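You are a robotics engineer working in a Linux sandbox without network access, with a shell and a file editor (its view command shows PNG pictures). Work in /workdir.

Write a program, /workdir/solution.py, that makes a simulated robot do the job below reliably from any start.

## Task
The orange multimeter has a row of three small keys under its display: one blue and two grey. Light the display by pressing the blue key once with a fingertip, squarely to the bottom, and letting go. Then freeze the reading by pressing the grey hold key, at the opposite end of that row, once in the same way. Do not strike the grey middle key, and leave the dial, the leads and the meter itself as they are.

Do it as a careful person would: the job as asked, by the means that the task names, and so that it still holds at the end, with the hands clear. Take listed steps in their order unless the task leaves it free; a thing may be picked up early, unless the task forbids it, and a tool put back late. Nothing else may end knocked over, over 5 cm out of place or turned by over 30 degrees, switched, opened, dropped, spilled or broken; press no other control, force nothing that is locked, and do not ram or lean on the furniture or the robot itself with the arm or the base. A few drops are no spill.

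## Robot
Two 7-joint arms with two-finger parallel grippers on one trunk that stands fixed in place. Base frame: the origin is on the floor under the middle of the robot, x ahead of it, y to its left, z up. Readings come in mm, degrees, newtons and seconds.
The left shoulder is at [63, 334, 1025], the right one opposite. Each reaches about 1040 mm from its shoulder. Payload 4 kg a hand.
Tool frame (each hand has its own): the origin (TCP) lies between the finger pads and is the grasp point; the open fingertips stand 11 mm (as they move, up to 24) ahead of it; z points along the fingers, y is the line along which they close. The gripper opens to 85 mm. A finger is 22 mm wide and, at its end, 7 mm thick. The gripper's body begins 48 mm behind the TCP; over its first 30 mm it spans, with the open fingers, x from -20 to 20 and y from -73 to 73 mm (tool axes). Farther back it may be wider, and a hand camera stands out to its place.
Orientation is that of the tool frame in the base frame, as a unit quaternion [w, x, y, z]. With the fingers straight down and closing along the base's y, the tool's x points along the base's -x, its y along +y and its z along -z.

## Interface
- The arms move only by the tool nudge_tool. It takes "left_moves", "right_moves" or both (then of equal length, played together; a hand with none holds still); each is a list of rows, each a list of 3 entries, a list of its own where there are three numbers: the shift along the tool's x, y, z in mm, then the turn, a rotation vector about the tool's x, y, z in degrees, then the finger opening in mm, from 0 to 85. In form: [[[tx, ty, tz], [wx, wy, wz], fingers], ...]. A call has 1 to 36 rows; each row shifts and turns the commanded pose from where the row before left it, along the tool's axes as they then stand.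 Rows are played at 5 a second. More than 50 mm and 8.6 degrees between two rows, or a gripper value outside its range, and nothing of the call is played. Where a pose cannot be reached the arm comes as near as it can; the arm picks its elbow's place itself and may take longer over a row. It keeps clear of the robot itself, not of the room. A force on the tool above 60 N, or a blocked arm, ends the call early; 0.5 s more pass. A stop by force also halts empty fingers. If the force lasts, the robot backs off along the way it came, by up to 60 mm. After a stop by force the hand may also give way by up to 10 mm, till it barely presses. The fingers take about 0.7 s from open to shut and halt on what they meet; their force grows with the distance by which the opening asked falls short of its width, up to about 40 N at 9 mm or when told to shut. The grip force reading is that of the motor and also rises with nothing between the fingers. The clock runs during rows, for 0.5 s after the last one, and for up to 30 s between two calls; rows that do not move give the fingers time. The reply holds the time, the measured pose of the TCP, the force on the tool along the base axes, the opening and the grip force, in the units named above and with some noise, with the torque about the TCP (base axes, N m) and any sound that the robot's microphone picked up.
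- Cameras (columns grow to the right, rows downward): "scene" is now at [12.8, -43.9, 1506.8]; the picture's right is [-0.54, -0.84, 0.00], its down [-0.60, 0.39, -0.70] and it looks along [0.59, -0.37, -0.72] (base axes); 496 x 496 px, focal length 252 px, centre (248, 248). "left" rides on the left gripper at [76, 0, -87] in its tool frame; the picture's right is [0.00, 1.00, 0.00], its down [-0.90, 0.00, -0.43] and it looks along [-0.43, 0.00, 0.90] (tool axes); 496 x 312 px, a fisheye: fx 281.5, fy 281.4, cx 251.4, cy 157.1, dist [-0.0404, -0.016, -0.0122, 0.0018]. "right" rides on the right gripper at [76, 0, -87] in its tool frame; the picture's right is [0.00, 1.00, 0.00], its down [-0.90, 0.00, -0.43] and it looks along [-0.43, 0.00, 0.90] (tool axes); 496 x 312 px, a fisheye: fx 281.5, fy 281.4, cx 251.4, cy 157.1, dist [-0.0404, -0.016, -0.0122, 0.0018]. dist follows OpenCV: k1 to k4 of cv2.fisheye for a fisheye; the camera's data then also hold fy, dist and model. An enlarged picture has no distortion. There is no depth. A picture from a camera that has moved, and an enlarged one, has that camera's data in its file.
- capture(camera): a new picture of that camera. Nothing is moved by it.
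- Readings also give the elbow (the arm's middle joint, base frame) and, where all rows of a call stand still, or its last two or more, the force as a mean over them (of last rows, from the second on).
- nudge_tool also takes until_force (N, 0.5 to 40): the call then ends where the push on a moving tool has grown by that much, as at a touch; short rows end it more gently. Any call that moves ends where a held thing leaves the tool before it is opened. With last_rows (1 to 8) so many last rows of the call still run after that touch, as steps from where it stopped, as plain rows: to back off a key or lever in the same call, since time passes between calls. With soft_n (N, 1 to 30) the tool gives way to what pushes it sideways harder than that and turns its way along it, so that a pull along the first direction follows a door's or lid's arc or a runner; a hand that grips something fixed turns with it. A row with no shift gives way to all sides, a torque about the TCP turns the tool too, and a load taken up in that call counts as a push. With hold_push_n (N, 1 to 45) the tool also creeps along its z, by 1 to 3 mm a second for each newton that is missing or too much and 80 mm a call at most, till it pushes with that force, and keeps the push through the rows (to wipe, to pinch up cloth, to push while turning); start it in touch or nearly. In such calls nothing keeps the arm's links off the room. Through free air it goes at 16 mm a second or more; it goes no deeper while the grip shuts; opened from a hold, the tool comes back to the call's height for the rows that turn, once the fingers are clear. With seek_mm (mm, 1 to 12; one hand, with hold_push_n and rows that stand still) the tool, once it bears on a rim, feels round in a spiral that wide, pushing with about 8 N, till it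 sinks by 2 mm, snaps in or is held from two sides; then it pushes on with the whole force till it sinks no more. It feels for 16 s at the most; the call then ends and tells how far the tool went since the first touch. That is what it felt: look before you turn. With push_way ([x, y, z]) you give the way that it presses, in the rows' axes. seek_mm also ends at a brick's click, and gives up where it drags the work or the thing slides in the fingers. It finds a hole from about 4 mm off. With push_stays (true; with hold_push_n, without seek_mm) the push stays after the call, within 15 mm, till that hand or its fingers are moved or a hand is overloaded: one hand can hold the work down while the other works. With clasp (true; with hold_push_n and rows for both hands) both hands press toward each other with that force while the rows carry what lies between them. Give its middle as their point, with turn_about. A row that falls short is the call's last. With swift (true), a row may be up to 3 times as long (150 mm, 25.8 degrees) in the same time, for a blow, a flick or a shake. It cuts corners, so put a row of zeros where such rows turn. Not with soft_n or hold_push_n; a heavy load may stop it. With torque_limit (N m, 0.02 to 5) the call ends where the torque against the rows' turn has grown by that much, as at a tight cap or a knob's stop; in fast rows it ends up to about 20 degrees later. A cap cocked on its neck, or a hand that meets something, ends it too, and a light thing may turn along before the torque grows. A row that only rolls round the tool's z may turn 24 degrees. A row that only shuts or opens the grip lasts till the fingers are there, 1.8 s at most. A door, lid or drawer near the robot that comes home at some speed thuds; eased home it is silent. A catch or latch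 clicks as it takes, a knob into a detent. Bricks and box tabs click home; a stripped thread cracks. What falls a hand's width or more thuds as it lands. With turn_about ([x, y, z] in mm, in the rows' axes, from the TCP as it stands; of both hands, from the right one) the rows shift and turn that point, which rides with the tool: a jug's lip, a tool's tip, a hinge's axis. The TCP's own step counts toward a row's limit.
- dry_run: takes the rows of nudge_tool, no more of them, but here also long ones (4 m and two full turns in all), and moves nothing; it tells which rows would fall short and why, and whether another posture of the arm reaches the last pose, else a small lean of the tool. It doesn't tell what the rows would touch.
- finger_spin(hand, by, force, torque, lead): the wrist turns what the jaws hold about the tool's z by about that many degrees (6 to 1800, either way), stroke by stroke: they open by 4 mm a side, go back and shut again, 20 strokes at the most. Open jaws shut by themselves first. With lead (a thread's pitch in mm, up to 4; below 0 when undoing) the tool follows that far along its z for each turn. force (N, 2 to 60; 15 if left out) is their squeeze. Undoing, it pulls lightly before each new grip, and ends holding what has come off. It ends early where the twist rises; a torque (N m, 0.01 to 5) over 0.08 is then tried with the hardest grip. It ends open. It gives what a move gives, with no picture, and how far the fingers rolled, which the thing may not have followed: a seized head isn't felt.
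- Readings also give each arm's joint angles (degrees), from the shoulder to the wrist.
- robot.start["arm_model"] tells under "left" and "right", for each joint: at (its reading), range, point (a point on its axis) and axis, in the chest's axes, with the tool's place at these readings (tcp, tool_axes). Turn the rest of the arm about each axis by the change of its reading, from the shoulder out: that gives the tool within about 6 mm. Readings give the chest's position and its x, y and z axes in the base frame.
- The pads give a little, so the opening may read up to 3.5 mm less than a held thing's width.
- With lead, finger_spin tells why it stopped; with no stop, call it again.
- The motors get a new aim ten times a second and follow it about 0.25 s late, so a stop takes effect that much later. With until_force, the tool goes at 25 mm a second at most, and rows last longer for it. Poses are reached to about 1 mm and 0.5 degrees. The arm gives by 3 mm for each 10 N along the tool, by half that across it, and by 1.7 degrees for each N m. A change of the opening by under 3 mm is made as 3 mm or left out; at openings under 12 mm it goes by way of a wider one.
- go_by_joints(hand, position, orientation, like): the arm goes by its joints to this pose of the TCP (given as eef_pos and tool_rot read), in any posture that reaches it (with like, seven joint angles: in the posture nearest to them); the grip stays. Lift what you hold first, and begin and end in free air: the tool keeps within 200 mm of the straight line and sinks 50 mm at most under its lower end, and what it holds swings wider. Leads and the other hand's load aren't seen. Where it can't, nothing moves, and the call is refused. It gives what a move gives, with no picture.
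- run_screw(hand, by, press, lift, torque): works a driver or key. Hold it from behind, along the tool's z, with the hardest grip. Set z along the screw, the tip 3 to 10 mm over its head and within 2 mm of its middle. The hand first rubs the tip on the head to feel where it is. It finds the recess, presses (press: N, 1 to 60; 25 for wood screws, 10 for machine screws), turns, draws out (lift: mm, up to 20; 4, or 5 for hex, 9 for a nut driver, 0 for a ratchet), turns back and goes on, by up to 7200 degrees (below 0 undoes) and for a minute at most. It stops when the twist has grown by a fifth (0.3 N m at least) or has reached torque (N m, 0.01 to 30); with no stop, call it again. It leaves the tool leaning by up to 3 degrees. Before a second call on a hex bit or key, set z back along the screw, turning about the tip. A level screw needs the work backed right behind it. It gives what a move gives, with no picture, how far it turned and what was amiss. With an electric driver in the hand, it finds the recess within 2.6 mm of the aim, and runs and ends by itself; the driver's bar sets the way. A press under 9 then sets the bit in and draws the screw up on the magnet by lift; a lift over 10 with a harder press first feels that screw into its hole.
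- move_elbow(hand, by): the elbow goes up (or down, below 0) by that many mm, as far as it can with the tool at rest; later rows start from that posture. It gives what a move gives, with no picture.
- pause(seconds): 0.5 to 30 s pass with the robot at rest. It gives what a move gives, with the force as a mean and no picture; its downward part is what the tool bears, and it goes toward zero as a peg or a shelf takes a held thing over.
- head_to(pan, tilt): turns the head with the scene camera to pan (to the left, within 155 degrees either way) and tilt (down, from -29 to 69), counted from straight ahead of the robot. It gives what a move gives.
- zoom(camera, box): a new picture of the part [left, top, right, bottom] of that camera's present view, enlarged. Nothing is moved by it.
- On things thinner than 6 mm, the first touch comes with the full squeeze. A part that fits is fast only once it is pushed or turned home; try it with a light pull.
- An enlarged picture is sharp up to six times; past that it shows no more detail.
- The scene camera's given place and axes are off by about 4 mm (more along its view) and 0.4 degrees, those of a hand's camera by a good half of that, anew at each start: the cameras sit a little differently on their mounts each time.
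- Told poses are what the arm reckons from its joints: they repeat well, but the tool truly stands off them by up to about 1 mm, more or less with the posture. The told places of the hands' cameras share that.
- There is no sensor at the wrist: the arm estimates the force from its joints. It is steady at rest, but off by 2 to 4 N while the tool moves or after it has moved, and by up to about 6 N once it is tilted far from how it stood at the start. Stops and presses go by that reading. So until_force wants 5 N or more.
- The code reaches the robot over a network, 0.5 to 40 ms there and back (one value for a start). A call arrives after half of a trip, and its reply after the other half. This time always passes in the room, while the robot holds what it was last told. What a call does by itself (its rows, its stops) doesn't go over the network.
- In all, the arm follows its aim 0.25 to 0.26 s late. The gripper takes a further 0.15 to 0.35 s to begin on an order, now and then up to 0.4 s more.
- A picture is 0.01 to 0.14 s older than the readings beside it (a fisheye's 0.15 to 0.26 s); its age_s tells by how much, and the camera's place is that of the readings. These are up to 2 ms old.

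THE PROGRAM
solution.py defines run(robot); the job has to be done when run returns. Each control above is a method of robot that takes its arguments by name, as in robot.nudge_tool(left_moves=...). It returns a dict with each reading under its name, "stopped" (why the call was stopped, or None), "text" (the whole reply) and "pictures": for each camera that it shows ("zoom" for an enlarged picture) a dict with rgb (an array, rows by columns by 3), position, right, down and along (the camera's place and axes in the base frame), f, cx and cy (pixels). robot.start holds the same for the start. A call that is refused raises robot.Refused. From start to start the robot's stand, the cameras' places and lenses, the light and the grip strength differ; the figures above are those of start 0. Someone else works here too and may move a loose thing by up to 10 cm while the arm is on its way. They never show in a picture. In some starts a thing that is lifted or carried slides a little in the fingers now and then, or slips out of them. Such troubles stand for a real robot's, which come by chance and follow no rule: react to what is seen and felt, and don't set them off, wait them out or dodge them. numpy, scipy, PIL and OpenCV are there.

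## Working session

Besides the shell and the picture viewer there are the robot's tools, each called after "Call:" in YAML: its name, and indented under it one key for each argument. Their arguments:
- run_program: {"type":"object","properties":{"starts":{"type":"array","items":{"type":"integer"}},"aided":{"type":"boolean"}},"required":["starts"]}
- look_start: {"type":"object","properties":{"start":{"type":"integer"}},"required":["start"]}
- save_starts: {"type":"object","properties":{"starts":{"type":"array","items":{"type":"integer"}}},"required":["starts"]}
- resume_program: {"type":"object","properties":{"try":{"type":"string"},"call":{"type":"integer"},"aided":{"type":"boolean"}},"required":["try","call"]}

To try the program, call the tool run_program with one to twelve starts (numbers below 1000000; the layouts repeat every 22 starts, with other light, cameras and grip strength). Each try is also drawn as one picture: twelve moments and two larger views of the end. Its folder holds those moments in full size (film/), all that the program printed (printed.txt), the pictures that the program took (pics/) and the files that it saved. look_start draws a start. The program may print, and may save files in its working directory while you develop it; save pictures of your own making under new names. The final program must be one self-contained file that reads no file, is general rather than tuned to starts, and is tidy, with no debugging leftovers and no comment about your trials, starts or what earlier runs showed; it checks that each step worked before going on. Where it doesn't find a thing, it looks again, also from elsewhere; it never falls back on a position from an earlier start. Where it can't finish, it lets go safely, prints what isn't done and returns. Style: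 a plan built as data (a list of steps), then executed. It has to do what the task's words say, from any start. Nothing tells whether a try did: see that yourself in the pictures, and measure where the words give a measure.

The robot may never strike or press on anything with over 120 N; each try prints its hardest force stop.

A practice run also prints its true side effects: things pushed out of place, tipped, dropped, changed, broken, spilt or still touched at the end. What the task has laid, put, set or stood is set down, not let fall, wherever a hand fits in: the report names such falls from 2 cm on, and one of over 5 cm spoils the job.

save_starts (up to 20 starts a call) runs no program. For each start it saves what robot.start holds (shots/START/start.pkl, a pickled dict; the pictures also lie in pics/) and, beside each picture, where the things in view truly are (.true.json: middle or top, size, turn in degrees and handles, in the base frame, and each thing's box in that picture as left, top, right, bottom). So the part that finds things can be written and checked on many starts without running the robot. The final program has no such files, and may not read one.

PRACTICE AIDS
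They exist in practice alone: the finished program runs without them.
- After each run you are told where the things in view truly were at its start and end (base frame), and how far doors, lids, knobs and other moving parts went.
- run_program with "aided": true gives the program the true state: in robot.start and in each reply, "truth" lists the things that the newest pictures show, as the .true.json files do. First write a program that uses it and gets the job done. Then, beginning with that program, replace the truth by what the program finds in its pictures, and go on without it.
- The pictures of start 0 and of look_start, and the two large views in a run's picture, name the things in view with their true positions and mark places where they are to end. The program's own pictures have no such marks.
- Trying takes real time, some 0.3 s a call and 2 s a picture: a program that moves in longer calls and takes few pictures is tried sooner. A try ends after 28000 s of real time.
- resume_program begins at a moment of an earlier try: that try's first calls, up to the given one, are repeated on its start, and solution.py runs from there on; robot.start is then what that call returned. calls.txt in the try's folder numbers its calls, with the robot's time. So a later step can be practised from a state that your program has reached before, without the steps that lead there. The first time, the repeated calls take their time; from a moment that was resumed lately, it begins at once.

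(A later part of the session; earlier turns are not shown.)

```bash
cd /workdir && cat solution.py
```

```text
"""Light the multimeter's display with its blue key, then freeze the reading with its hold key.

The meter's face is found from the outlines of its display and keys. The right hand's shut
fingertips are set square to it, and each key is pressed in one stroke that is heard and felt.
Lengths are in mm, angles in degrees, forces in N.
"""
from dataclasses import dataclass

import cv2
import numpy as np
from scipy.ndimage import gaussian_filter1d, map_coordinates
from scipy.optimize import least_squares
from scipy.spatial.transform import Rotation


@dataclass(frozen=True)
class Patch:
    """A light rectangle on a dark ground, parallel to the xy plane of its frame."""
    centre: tuple
    half: tuple
    height: float = 0.0                                     # of its walls, where it is raised
    sides: tuple = ((0, -1), (0, 1), (1, -1), (1, 1))       # axis and sign of those that show

    def grid(self, part, count):
        """Points spread evenly over the given part of its length and width."""
        span = np.linspace(-part, part, count)
        return self.centre + np.array([(u, v, 0) for u in span for v in span]) * (*self.half, 0)

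    def corners(self):
        """Its corners, in order around it."""
        return self.grid(1, 2)[[0, 1, 3, 2]]

    def outline(self, eye):
        """Stretches of its outline as seen from a place: middle, outward normal, half length."""
        for axis, sign in self.sides:
            outward, along = sign * np.eye(3)[axis], np.eye(3)[1 - axis] * self.half[1 - axis]
            side = self.centre + outward * self.half[axis]
            if (eye - side) @ outward > 0:
                side[2] += self.height
            for part in (-0.55, 0, 0.55):
                yield side + along * part, outward, along * 0.2


# Face frame: origin on top of the middle key, x toward the dial, y along the row, z inward.
DISPLAY = Patch((-43.0, 0.0, 3.4), (25.1, 34.1))
KEYS = [Patch((0.0, y, 0.0), (4.95, 9.5), 2.5) for y in (-24.0, 0.0, 24.0)]
MIDDLE = 1

# The side of the shut finger pads, where the hand camera sees it against the dark fingers.
# Its frame, given in the tool frame, has x along the fingers.
PAD_PLACE, PAD_TURN = (11.0, 0.0, 0.0), (0.0, -90.0, 0.0)
PADS = Patch((-4.9, 0.0, 0.0), (11.0, 5.55), sides=((0, -1), (1, -1), (1, 1)))
FINGERTIP = np.array([0.0, 0.0, 24.0])

# Places of the fingertip in the face frame, and its heights over a key on the way down.
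VIEW = np.array([-20.0, 0.0, -130.0])
OTHER_VIEWS = [VIEW + shift for shift in ((0, 0, -70), (-60, 0, -70), (0, 70, -70))]
HOVER, NEAR = 40.0, 7.0

STROKE = 5.5            # aim under a key's top: its travel plus the give of the arm and the meter
FOLLOW_UP = 2.0         # further advance; it covers the way from a key's click to its bottom
PRESS_PACE = 2.2        # mm a row: the key neither lingers where it switches nor bounces
BOTTOM_FORCE = 2.5      # a key that resists with less may not be at its bottom yet
FIRM_PUSH = 8.0         # more than any key takes
GUARD_FORCE = 12.0      # ends a free move that meets something
IDLE_CLEARANCE = 450.0  # how far to the left of the keys the idle hand waits
ATTEMPTS = 4

# Elbow-up postures of the right arm, for a shoulder that is bent forward or backward.
ELBOW_UP = {True: (35, 30, 30, 85, 10, 55, 0), False: (-145, -30, -150, 85, 10, 55, 0)}


class Trouble(Exception):
    """A step cannot be finished."""


class Missed(Trouble):
    """The way to a key is not as it was seen; the key has not been pressed."""


# ---------------------------------------------------------------- geometry

@dataclass(frozen=True)
class Frame:
    """An origin and three axes (columns) in the base frame."""
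    origin: np.ndarray
    axes: np.ndarray

    def to_base(self, local):
        return self.origin + np.asarray(local) @ self.axes.T

    def to_local(self, point):
        return (point - self.origin) @ self.axes

    def moved(self, shift=(0, 0, 0), turn=(0, 0, 0)):
        """This frame shifted along and turned about its own axes."""
        turn = Rotation.from_rotvec(turn, degrees=True).as_matrix()
        return Frame(self.to_base(shift), self.axes @ turn)

    def way_to(self, other):
        """The shift and turn, in this frame's axes, that lead to the other frame."""
        turn = Rotation.from_matrix(self.axes.T @ other.axes).as_rotvec(degrees=True)
        return self.to_local(other.origin), turn

    def is_near(self, other, distance, angle):
        shift, turn = self.way_to(other)
        return np.linalg.norm(shift) <= distance and np.linalg.norm(turn) <= angle


def tool_at(model, chest, angles):
    """The tool frame of an arm at the given joint angles."""
    frame = chest
    for point, axis, change in zip(model["point"], model["axis"], angles - np.array(model["at"])):
        turn = np.array(axis) / np.linalg.norm(axis) * change
        frame = frame.moved(point, turn).moved(-np.array(point))
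    return Frame(frame.to_base(model["tcp"]), frame.axes @ np.array(model["tool_axes"]).T)


def angles_for(model, chest, goal, like):
    """Joint angles that reach the goal, near the given posture but with any wrist roll."""
    def misses(angles):
        shift, turn = tool_at(model, chest, angles).way_to(goal)
        return np.r_[shift, 5 * turn, 0.02 * (angles - like)[:6]]

    fits = [least_squares(misses, [*like[:6], roll]) for roll in (-90.0, 90.0)]
    return (min(fits, key=lambda fit: fit.cost).x + 180) % 360 - 180


# ---------------------------------------------------------------- vision

class Picture:
    """A camera picture with the geometry to look up points of the room in it."""

    def __init__(self, data):
        self.rgb = np.asarray(data["rgb"], np.float32)
        self.light = self.rgb[..., 1:].mean(axis=2) + 10
        axes = np.array([data["right"], data["down"], data["along"]], float).T
        self.eye = Frame(np.array(data["position"], float), Rotation.from_matrix(axes).as_matrix())
        self.focal = np.array([data["f"], data.get("fy", data["f"])], float)
        self.centre = np.array([data["cx"], data["cy"]], float)
        self.fisheye = data["dist"] if data.get("model") == "fisheye" else None

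    def project(self, points):
        local = self.eye.to_local(points)
        if self.fisheye is None:
            return local[..., :2] / local[..., 2:] * self.focal + self.centre
        radius = np.linalg.norm(local[..., :2], axis=-1, keepdims=True) + 1e-9
        angle = np.arctan2(radius, local[..., 2:])
        bent = angle * np.polyval([*self.fisheye[::-1], 1], angle ** 2)
        return local[..., :2] / radius * bent * self.focal + self.centre

    def sample(self, plane, points):
        """Values of one picture plane at points of the room; NaN outside the picture."""
        pixels = np.moveaxis(self.project(points), -1, 0)[::-1] - 0.5
        return map_coordinates(plane, pixels, order=1, cval=np.nan)

    def colour(self, frame, patch):
        """The median red, green and blue of a patch."""
        points = frame.to_base(patch.grid(0.8, 15))
        return np.array([np.median(self.sample(self.rgb[..., c], points)) + 1 for c in range(3)])

    def box(self, pixels, margin):
        """A zoom box around some pixels, cut to the picture; None if too little is left."""
        size = self.rgb.shape[1::-1]
        low = np.clip(pixels.min(axis=0) - margin, 0, size).astype(int)
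        high = np.clip(pixels.max(axis=0) + margin, 0, size).astype(int)
        return [*low.tolist(), *high.tolist()] if min(high - low) >= 20 else None


@dataclass(frozen=True)
class Edge:
    """A point seen on an outline, with the place and the normal of that outline in its frame."""
    seen: np.ndarray
    place: np.ndarray
    outward: np.ndarray


@dataclass(frozen=True)
class Sighting:
    """The meter as one picture shows it."""
    face: Frame
    blue: int
    lit: bool


def orange_boxes(picture):
    """Zoom boxes around the larger orange things in a picture, the most vivid first."""
    red, green, blue = cv2.split(cv2.GaussianBlur(picture.rgb, (0, 0), 0.8))
    orange = (red > 50) & (red > 1.35 * blue) & (red > 1.2 * green) & (green > 0.9 * blue)
    joined = cv2.dilate(orange.astype(np.uint8), np.ones((7, 7), np.uint8))
    count, labels = cv2.connectedComponents(joined)
    blobs = [blob for n in range(1, count) if (blob := orange & (labels == n)).sum() >= 60]
    blobs.sort(key=lambda blob: -np.mean(red[blob] / (green[blob] + blue[blob])))
    boxes = [picture.box(np.argwhere(blob)[:, ::-1], 10) for blob in blobs[:3]]
    return [box for box in boxes if box]


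def light_quads(picture):
    """Corners of the four-sided light areas of a picture."""
    light = cv2.GaussianBlur(np.log(picture.light), (0, 0), 1.0)
    quads = []
    for level in np.arange(light.min(), light.max(), 0.12):
        outlines, tree = cv2.findContours((light > level).astype(np.uint8), cv2.RETR_CCOMP,
                                          cv2.CHAIN_APPROX_SIMPLE)
        for n, outline in enumerate(outlines):
            area = cv2.contourArea(outline)
            if area < 500 or tree[0, n, 3] >= 0:
                continue
            hull = cv2.convexHull(outline, clockwise=True)
            quad = cv2.approxPolyDP(hull, 0.03 * cv2.arcLength(hull, True), True)
            if len(quad) != 4 or area < 0.92 * cv2.contourArea(hull):
                continue
            quad = quad[:, 0] + 0.5
            if all(np.linalg.norm(quad.mean(axis=0) - other.mean(axis=0)) > 2 for other in quads):
                quads.append(quad)
    return quads


def display_guesses(picture):
    """Upward face frames that would explain a light quad as the display."""
    corners = DISPLAY.corners()
    for quad in light_quads(picture):
        for first in range(4):
            rays = (np.roll(quad, first, axis=0) - picture.centre) / picture.focal
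            _, turns, shifts, errors = cv2.solvePnPGeneric(corners, rays, np.eye(3), None,
                                                           flags=cv2.SOLVEPNP_AP3P)
            for turn, shift, error in zip(turns, shifts, errors):
                face = picture.eye.moved(shift.ravel(), np.degrees(turn.ravel()))
                if error.item() * shift[2, 0] < 2.0 and face.axes[2, 2] < -0.3:
                    yield face


def outlines(picture, frame, patches):
    """The stretches of the patches' outlines, as the picture's camera sees them."""
    eye = frame.to_local(picture.eye.origin)
    return [stretch for patch in patches for stretch in patch.outline(eye)]


def find_edges(picture, frame, patches, reach):
    """Light-to-dark edges within reach of the patches' outlines, and the share found."""
    across = np.arange(-reach - 1, reach + 1, 0.1)
    stretches = outlines(picture, frame, patches)
    edges = []
    for place, outward, along in stretches:
        line = place + np.outer(across, outward)
        band = line[:, None] + np.outer(np.linspace(-1, 1, 9), along)
        profile = picture.sample(picture.light, frame.to_base(band)).mean(axis=1)
        at = 10 + np.argmin(gaussian_filter1d(np.log(profile), 3, order=1)[10:-10])
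        if profile[at - 10] > 1.2 * profile[at + 10]:
            fall = np.clip(-np.gradient(profile)[at - 6:at + 7], 1e-6, None) ** 2
            seen = np.average(line[at - 6:at + 7], axis=0, weights=fall)
            edges.append(Edge(frame.to_base(seen), place, outward))
    return edges, len(edges) / len(stretches)


def edge_misses(picture, frame, edges):
    """How far each seen edge lies off its outline, measured in the outline's plane."""
    eye = frame.to_local(picture.eye.origin)
    rays = frame.to_local(np.array([edge.seen for edge in edges])) - eye
    places = np.array([edge.place for edge in edges])
    hits = eye + rays * (places[:, 2:] - eye[2]) / rays[:, 2:]
    return ((hits - places) * [edge.outward for edge in edges]).sum(axis=1)


def fit_frame(picture, frame, patches, reaches, may_turn):
    """The frame fitted to the patches' outlines, and the share of them that then fit."""
    def changed(change):
        return frame.moved(*change.reshape(-1, 3))

    for reach in reaches:
        edges, share = find_edges(picture, frame, patches, reach)
        if share < 0.7:
            return frame, 0.0
        fit = least_squares(lambda change: edge_misses(picture, changed(change), edges),
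                            np.zeros(6 if may_turn else 3), loss="soft_l1", f_scale=0.2)
        frame = changed(fit.x)
    return frame, share * np.mean(np.clip(1 - (fit.fun / 1.5) ** 2, 0, 1))


def find_near(picture, frame, patches, reach):
    """The frame, shifted to where its patches are seen; None if they are not within reach."""
    places, outwards, _ = np.array(outlines(picture, frame, patches)).transpose(1, 0, 2)
    span = np.arange(-reach, reach + 0.1, 0.5)
    shifts = np.array([(u, v, 0) for u in span for v in span])
    inside, outside = (picture.sample(picture.light, frame.to_base(shifts[:, None] + places + step))
                       for step in (-0.8 * outwards, 0.8 * outwards))
    contrast = np.nansum(np.log(inside / outside), axis=1)
    frame, quality = fit_frame(picture, frame.moved(shifts[contrast.argmax()]), patches,
                               (1.5, 1.0), may_turn=False)
    return frame if quality >= 0.75 else None


def blue_end(picture, face):
    """The index of the end key that is clearly bluer than the other two, or None."""
    colours = np.array([picture.colour(face, key) for key in KEYS])
    blueness = colours[:, 2] / colours[:, 0]
    for end in (0, 2):
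        if blueness[end] > 1.15 * np.delete(blueness, end).max():
            return end
    return None


def find_meter(picture):
    """The meter in an undistorted picture, or None."""
    fits = [fit_frame(picture, guess, [DISPLAY, *KEYS], (4.0, 2.0), may_turn=True)
            for guess in display_guesses(picture)]
    face, quality = max(fits, key=lambda fit: fit[1], default=(None, 0.0))
    blue = blue_end(picture, face) if quality >= 0.75 else None
    if blue is None:
        return None
    tint = picture.colour(face, DISPLAY) / picture.colour(face, KEYS[MIDDLE])
    return Sighting(face, blue, bool(tint[1] > 1.28 * tint[2]))


# ---------------------------------------------------------------- robot

class Job:
    """The robot, its newest readings and what is known so far."""

    def __init__(self, robot):
        self.robot = robot
        self.readings = robot.start
        self.meter = None
        self.fingertip = FINGERTIP
        self.camera_to_tool = Picture(robot.start["pictures"]["right"]).eye.way_to(self.tool())
        self.over_meter = False

    def call(self, control, **arguments):
        """Run a control that moves the robot, and keep its readings."""
        self.readings = getattr(self.robot, control)(**arguments)

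    def tool(self, hand="right"):
        w, x, y, z = self.readings[f"{hand}_tool_rot"]
        return Frame(np.array(self.readings[f"{hand}_eef_pos"], float),
                     Rotation.from_quat([x, y, z, w]).as_matrix())

    def depth_in(self, frame):
        """How far the fingertip is under the xy plane of a frame."""
        return frame.to_local(self.tool().to_base(self.fingertip))[2]

    def resistance(self):
        """The force against the right hand's fingertips."""
        return -np.array(self.readings["right_contact_force"]) @ self.tool().axes[:, 2]

    def nudge(self, hand, shift=(0, 0, 0), turn=(0, 0, 0), pace=25.0, **options):
        """Shift the tool in a straight line and turn it, with its fingers shut."""
        shift, turn = np.array(shift, float), np.array(turn, float)
        count = int(np.ceil(max(1, np.linalg.norm(shift) / pace, np.linalg.norm(turn) / 5)))
        rows = [[Rotation.from_rotvec(-turn * n / count, degrees=True).apply(shift / count).tolist(),
                 (turn / count).tolist(), 0] for n in range(count)]
        self.call("nudge_tool", **{f"{hand}_moves": rows}, **options)

    def move_to(self, goal):
        """Take the right hand to a tool frame, gently; it backs off from whatever it meets."""
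        for _ in range(3):
            shift, turn = self.tool().way_to(goal)
            self.nudge("right", shift, turn, until_force=GUARD_FORCE)
            if self.readings["stopped"]:
                self.nudge("right", -20 * shift / max(20, np.linalg.norm(shift)))
                raise Missed("the hand met something on its way")
            if self.tool().is_near(goal, 2.0, 1.5):
                return
        raise Missed("the hand does not get to its place")

    def swing_to(self, goal):
        """Take the right hand to a tool frame by the joints, in an elbow-up posture.

        The wrist rolls only once the arm is there, so that its camera sweeps free air.
        """
        model = self.robot.start["arm_model"]["right"]
        chest = Frame(np.array(self.readings["chest position"]),
                      np.array(self.readings["chest axes"]).T)
        now = self.readings["right_joint angles"]
        final = angles_for(model, chest, goal, np.array(ELBOW_UP[now[1] > 0]))
        if not tool_at(model, chest, final).is_near(goal, 5.0, 2.0):
            raise Trouble("the meter is out of the right hand's reach")
        for angles in (np.r_[final[:6], np.clip(now[6], -150, 150)], final):
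            tool = tool_at(model, chest, angles)
            x, y, z, w = Rotation.from_matrix(tool.axes).as_quat().tolist()
            try:
                self.call("go_by_joints", hand="right", position=tool.origin.tolist(),
                          orientation=[w, x, y, z], like=angles.tolist())
            except self.robot.Refused:
                continue
            if self.readings["stopped"]:
                break
        if not self.tool().is_near(goal, 15.0, 5.0):
            raise Trouble("the arm found no free way to the meter")

    def tool_for(self, frame, place):
        """The tool frame, square to the given frame, that has the fingertip at a place in it."""
        return frame.moved(place - self.fingertip)

    def capture(self, camera):
        return Picture(self.robot.capture(camera=camera)["pictures"][camera])

    def zoom(self, camera, box):
        return Picture(self.robot.zoom(camera=camera, box=box)["pictures"]["zoom"])

    def close_up(self, frame, patches):
        """An enlarged picture of some patches from the right hand; None if they are out of view."""
        view = self.capture("right")
        corners = frame.to_base(np.vstack([patch.corners() for patch in patches]))
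        box = view.box(view.project(corners), 18)
        return box and self.zoom("right", box)

    def spot_meter(self, cameras):
        """Look closer at all that is orange in these cameras, until one thing is the meter."""
        for camera in cameras:
            for box in orange_boxes(self.capture(camera)):
                if sighting := find_meter(self.zoom(camera, box)):
                    return sighting
        return None

    def measure_meter(self):
        """The meter in a close-up from the right hand, or None."""
        picture = self.close_up(self.meter.face, [DISPLAY, *KEYS])
        return picture and find_meter(picture)


# ---------------------------------------------------------------- steps

# Changes of viewpoint, one after the other, while the meter is not found.
SEARCH = [
    ("hand", "left", (0, 0, -30), (0, -20, 0)),
    ("head", -30, 50),
    ("hand", "right", (0, 0, -30), (0, -15, 0)),
    ("head", 30, 50),
    ("hand", "left", (0, 0, 0), (25, 0, 0)),
    ("head", 0, 30),
]


def locate_meter(job):
    """Find the meter with any camera, from other viewpoints if need be."""
    job.meter = job.spot_meter(("left", "scene", "right"))
    for kind, *change in SEARCH:
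        if job.meter:
            return
        if kind == "head":
            job.call("head_to", pan=change[0], tilt=change[1])
            job.meter = job.spot_meter(["scene"])
        else:
            job.nudge(*change, until_force=GUARD_FORCE)
            job.meter = job.spot_meter([change[0]])
    if not job.meter:
        raise Trouble("the meter is nowhere to be seen")


def make_room(job):
    """Take the idle left hand out of the right arm's way."""
    tool = job.tool("left")
    aside = job.meter.face.origin[1] + IDLE_CLEARANCE - tool.origin[1]
    if aside > 0:
        job.nudge("left", np.array([0, aside, 0]) @ tool.axes)
    if job.tool("left").origin[1] < tool.origin[1] + aside - 50:
        raise Trouble("the left hand does not get out of the way")


def shut_fingers(job):
    """Shut the right hand's fingers into one tip."""
    for _ in range(3):
        job.nudge("right")
        if job.readings["right_gripper_width"] < 2:
            return
    raise Trouble("the fingers do not shut")


def reach_over_meter(job):
    """Bring the right hand in front of the meter's face."""
    job.swing_to(job.tool_for(job.meter.face, VIEW))
    job.over_meter = True


def locate_fingertip(job):
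    """Place the fingertip as the hand camera sees it, which cancels that camera's errors."""
    for shift in ((0, 0, -20), (20, 0, 0), (0, 20, 0)):
        picture = job.close_up(job.tool().moved(PAD_PLACE, PAD_TURN), [PADS])
        tool = picture.eye.moved(*job.camera_to_tool)
        if pads := find_near(picture, tool.moved(PAD_PLACE, PAD_TURN), [PADS], 12.0):
            job.fingertip = FINGERTIP + tool.to_local(pads.origin) - PAD_PLACE
            return
        job.move_to(tool.moved(shift))
    raise Trouble("the finger pads cannot be made out")


def survey(job):
    """Measure the meter anew from straight in front of it, following it if it has been moved."""
    other_views = list(OTHER_VIEWS)
    place = VIEW
    for _ in range(8):
        goal = job.tool_for(job.meter.face, place)
        if not job.tool().is_near(goal, 20.0, 6.0):
            job.move_to(goal)
        if sighting := job.measure_meter():
            job.meter, place = sighting, VIEW
            if job.tool().is_near(job.tool_for(sighting.face, VIEW), 20.0, 6.0):
                return
        elif (sighting := job.spot_meter(("right", "left", "scene"))) and \
                not sighting.face.is_near(job.meter.face, 15.0, 6.0):
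            job.meter, place = sighting, VIEW
        elif other_views:
            place = other_views.pop(0)
    raise Trouble("the meter's keys cannot be made out")


def back_off(job):
    """Draw the fingertip straight back from the face, to the height it is viewed from."""
    way = job.depth_in(job.meter.face) - VIEW[2]
    if way > 10:
        job.nudge("right", (0, 0, -way))


def locate_keys(job, face, keys):
    """The face frame, corrected by a close-up of keys that must be about where it has them."""
    picture = job.close_up(face, KEYS)
    seen = picture and find_near(picture, face, keys, 6.0)
    if not (seen and seen.is_near(face, 5.0, 1.0)):
        raise Missed("the keys are no longer where they were seen")
    return seen


def approach_key(job, index):
    """Lower the fingertip to just over a key, looking on the way. Gives the frame of its top."""
    centre = np.array(KEYS[index].centre)
    job.move_to(job.tool_for(job.meter.face, centre - (0, 0, HOVER)))
    face = locate_keys(job, job.meter.face, KEYS)
    job.move_to(job.tool_for(face, centre - (0, 0, NEAR)))
    locate_keys(job, face, KEYS[:index] + KEYS[index + 1:])
    return face.moved(centre)


def push_key(job, key):
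    """Push a key to its bottom in one stroke, and on a little if it clicks late or feels soft.

    Gives the number of clicks heard.
    """
    rest = job.resistance()
    for number, advance in enumerate((STROKE - job.depth_in(key), FOLLOW_UP, FOLLOW_UP)):
        job.nudge("right", (0, 0, advance), pace=PRESS_PACE)
        clicks, force = job.readings.get("heard", "").count("click"), job.resistance() - rest
        if clicks:
            if number > 0 or force < BOTTOM_FORCE:
                job.nudge("right", (0, 0, FOLLOW_UP), pace=PRESS_PACE)
            return clicks
        if force > FIRM_PUSH:
            break
    raise Missed("no key clicked under the fingertip")


def press_key(job, which):
    """Press the blue or the hold key once and let go. Only a missed key is tried again."""
    for _ in range(ATTEMPTS):
        try:
            survey(job)
            index = job.meter.blue if which == "blue" else len(KEYS) - 1 - job.meter.blue
            clicks = push_key(job, approach_key(job, index))
            print(f"Pressed the {which} key; clicks heard: {clicks}.")
            return
        except Missed as trouble:
            print(f"Looking again: {trouble}.")
        finally:
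            back_off(job)
    raise Trouble(f"the fingertip could not be brought onto the {which} key")


def check_light(job):
    """See that the display is lit."""
    survey(job)
    if not job.meter.lit:
        raise Trouble("the display is not lit")


PLAN = [
    ("find the meter", locate_meter),
    ("move the left hand aside", make_room),
    ("shut the fingers", shut_fingers),
    ("reach over the meter", reach_over_meter),
    ("find the fingertip in the hand camera", locate_fingertip),
    ("press the blue key", press_key, "blue"),
    ("check that the display is lit", check_light),
    ("press the hold key", press_key, "hold"),
    ("check that the display is still lit", check_light),
]


def run(robot):
    job = Job(robot)
    for number, (_, step, *arguments) in enumerate(PLAN):
        try:
            step(job, *arguments)
        except (Trouble, robot.Refused) as trouble:
            if job.over_meter:
                back_off(job)
            print(f"Stopped: {trouble}.")
            print("Not done: " + "; ".join(name for name, *_ in PLAN[number:]) + ".")
            return
    print("Done: the display is lit, the hold key has been pressed and the hand is clear.")
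```

```bash
cd /workdir && cat runs/015_start111/calls.txt | cut -c1-260 | sed -n 28,45p; python3 - <<'E'
import glob
from PIL import Image, ImageDraw
W,H=330,330
M=Image.new('RGB',(W*4,H*3))
for i,s in enumerate(range(101,113)):
    f=sorted(glob.glob(f'runs/015_start{s}/pics/*_zoom.png'))[-1]
    im=Image.open(f).convert('RGB'); im.thumbnail((W,H))
    ImageDraw.Draw(im).text((4,4),str(s),fill=(255,255,0))
    M.paste(im,((i%4)*W,(i//4)*H))
M.save('dev/m015.png')
E
```

```text
28 40.7 s capture
29 40.7 s zoom
30 42.4 s nudge_tool
31 44.1 s nudge_tool
32 45.9 s nudge_tool
33 45.9 s capture
34 45.9 s zoom
```

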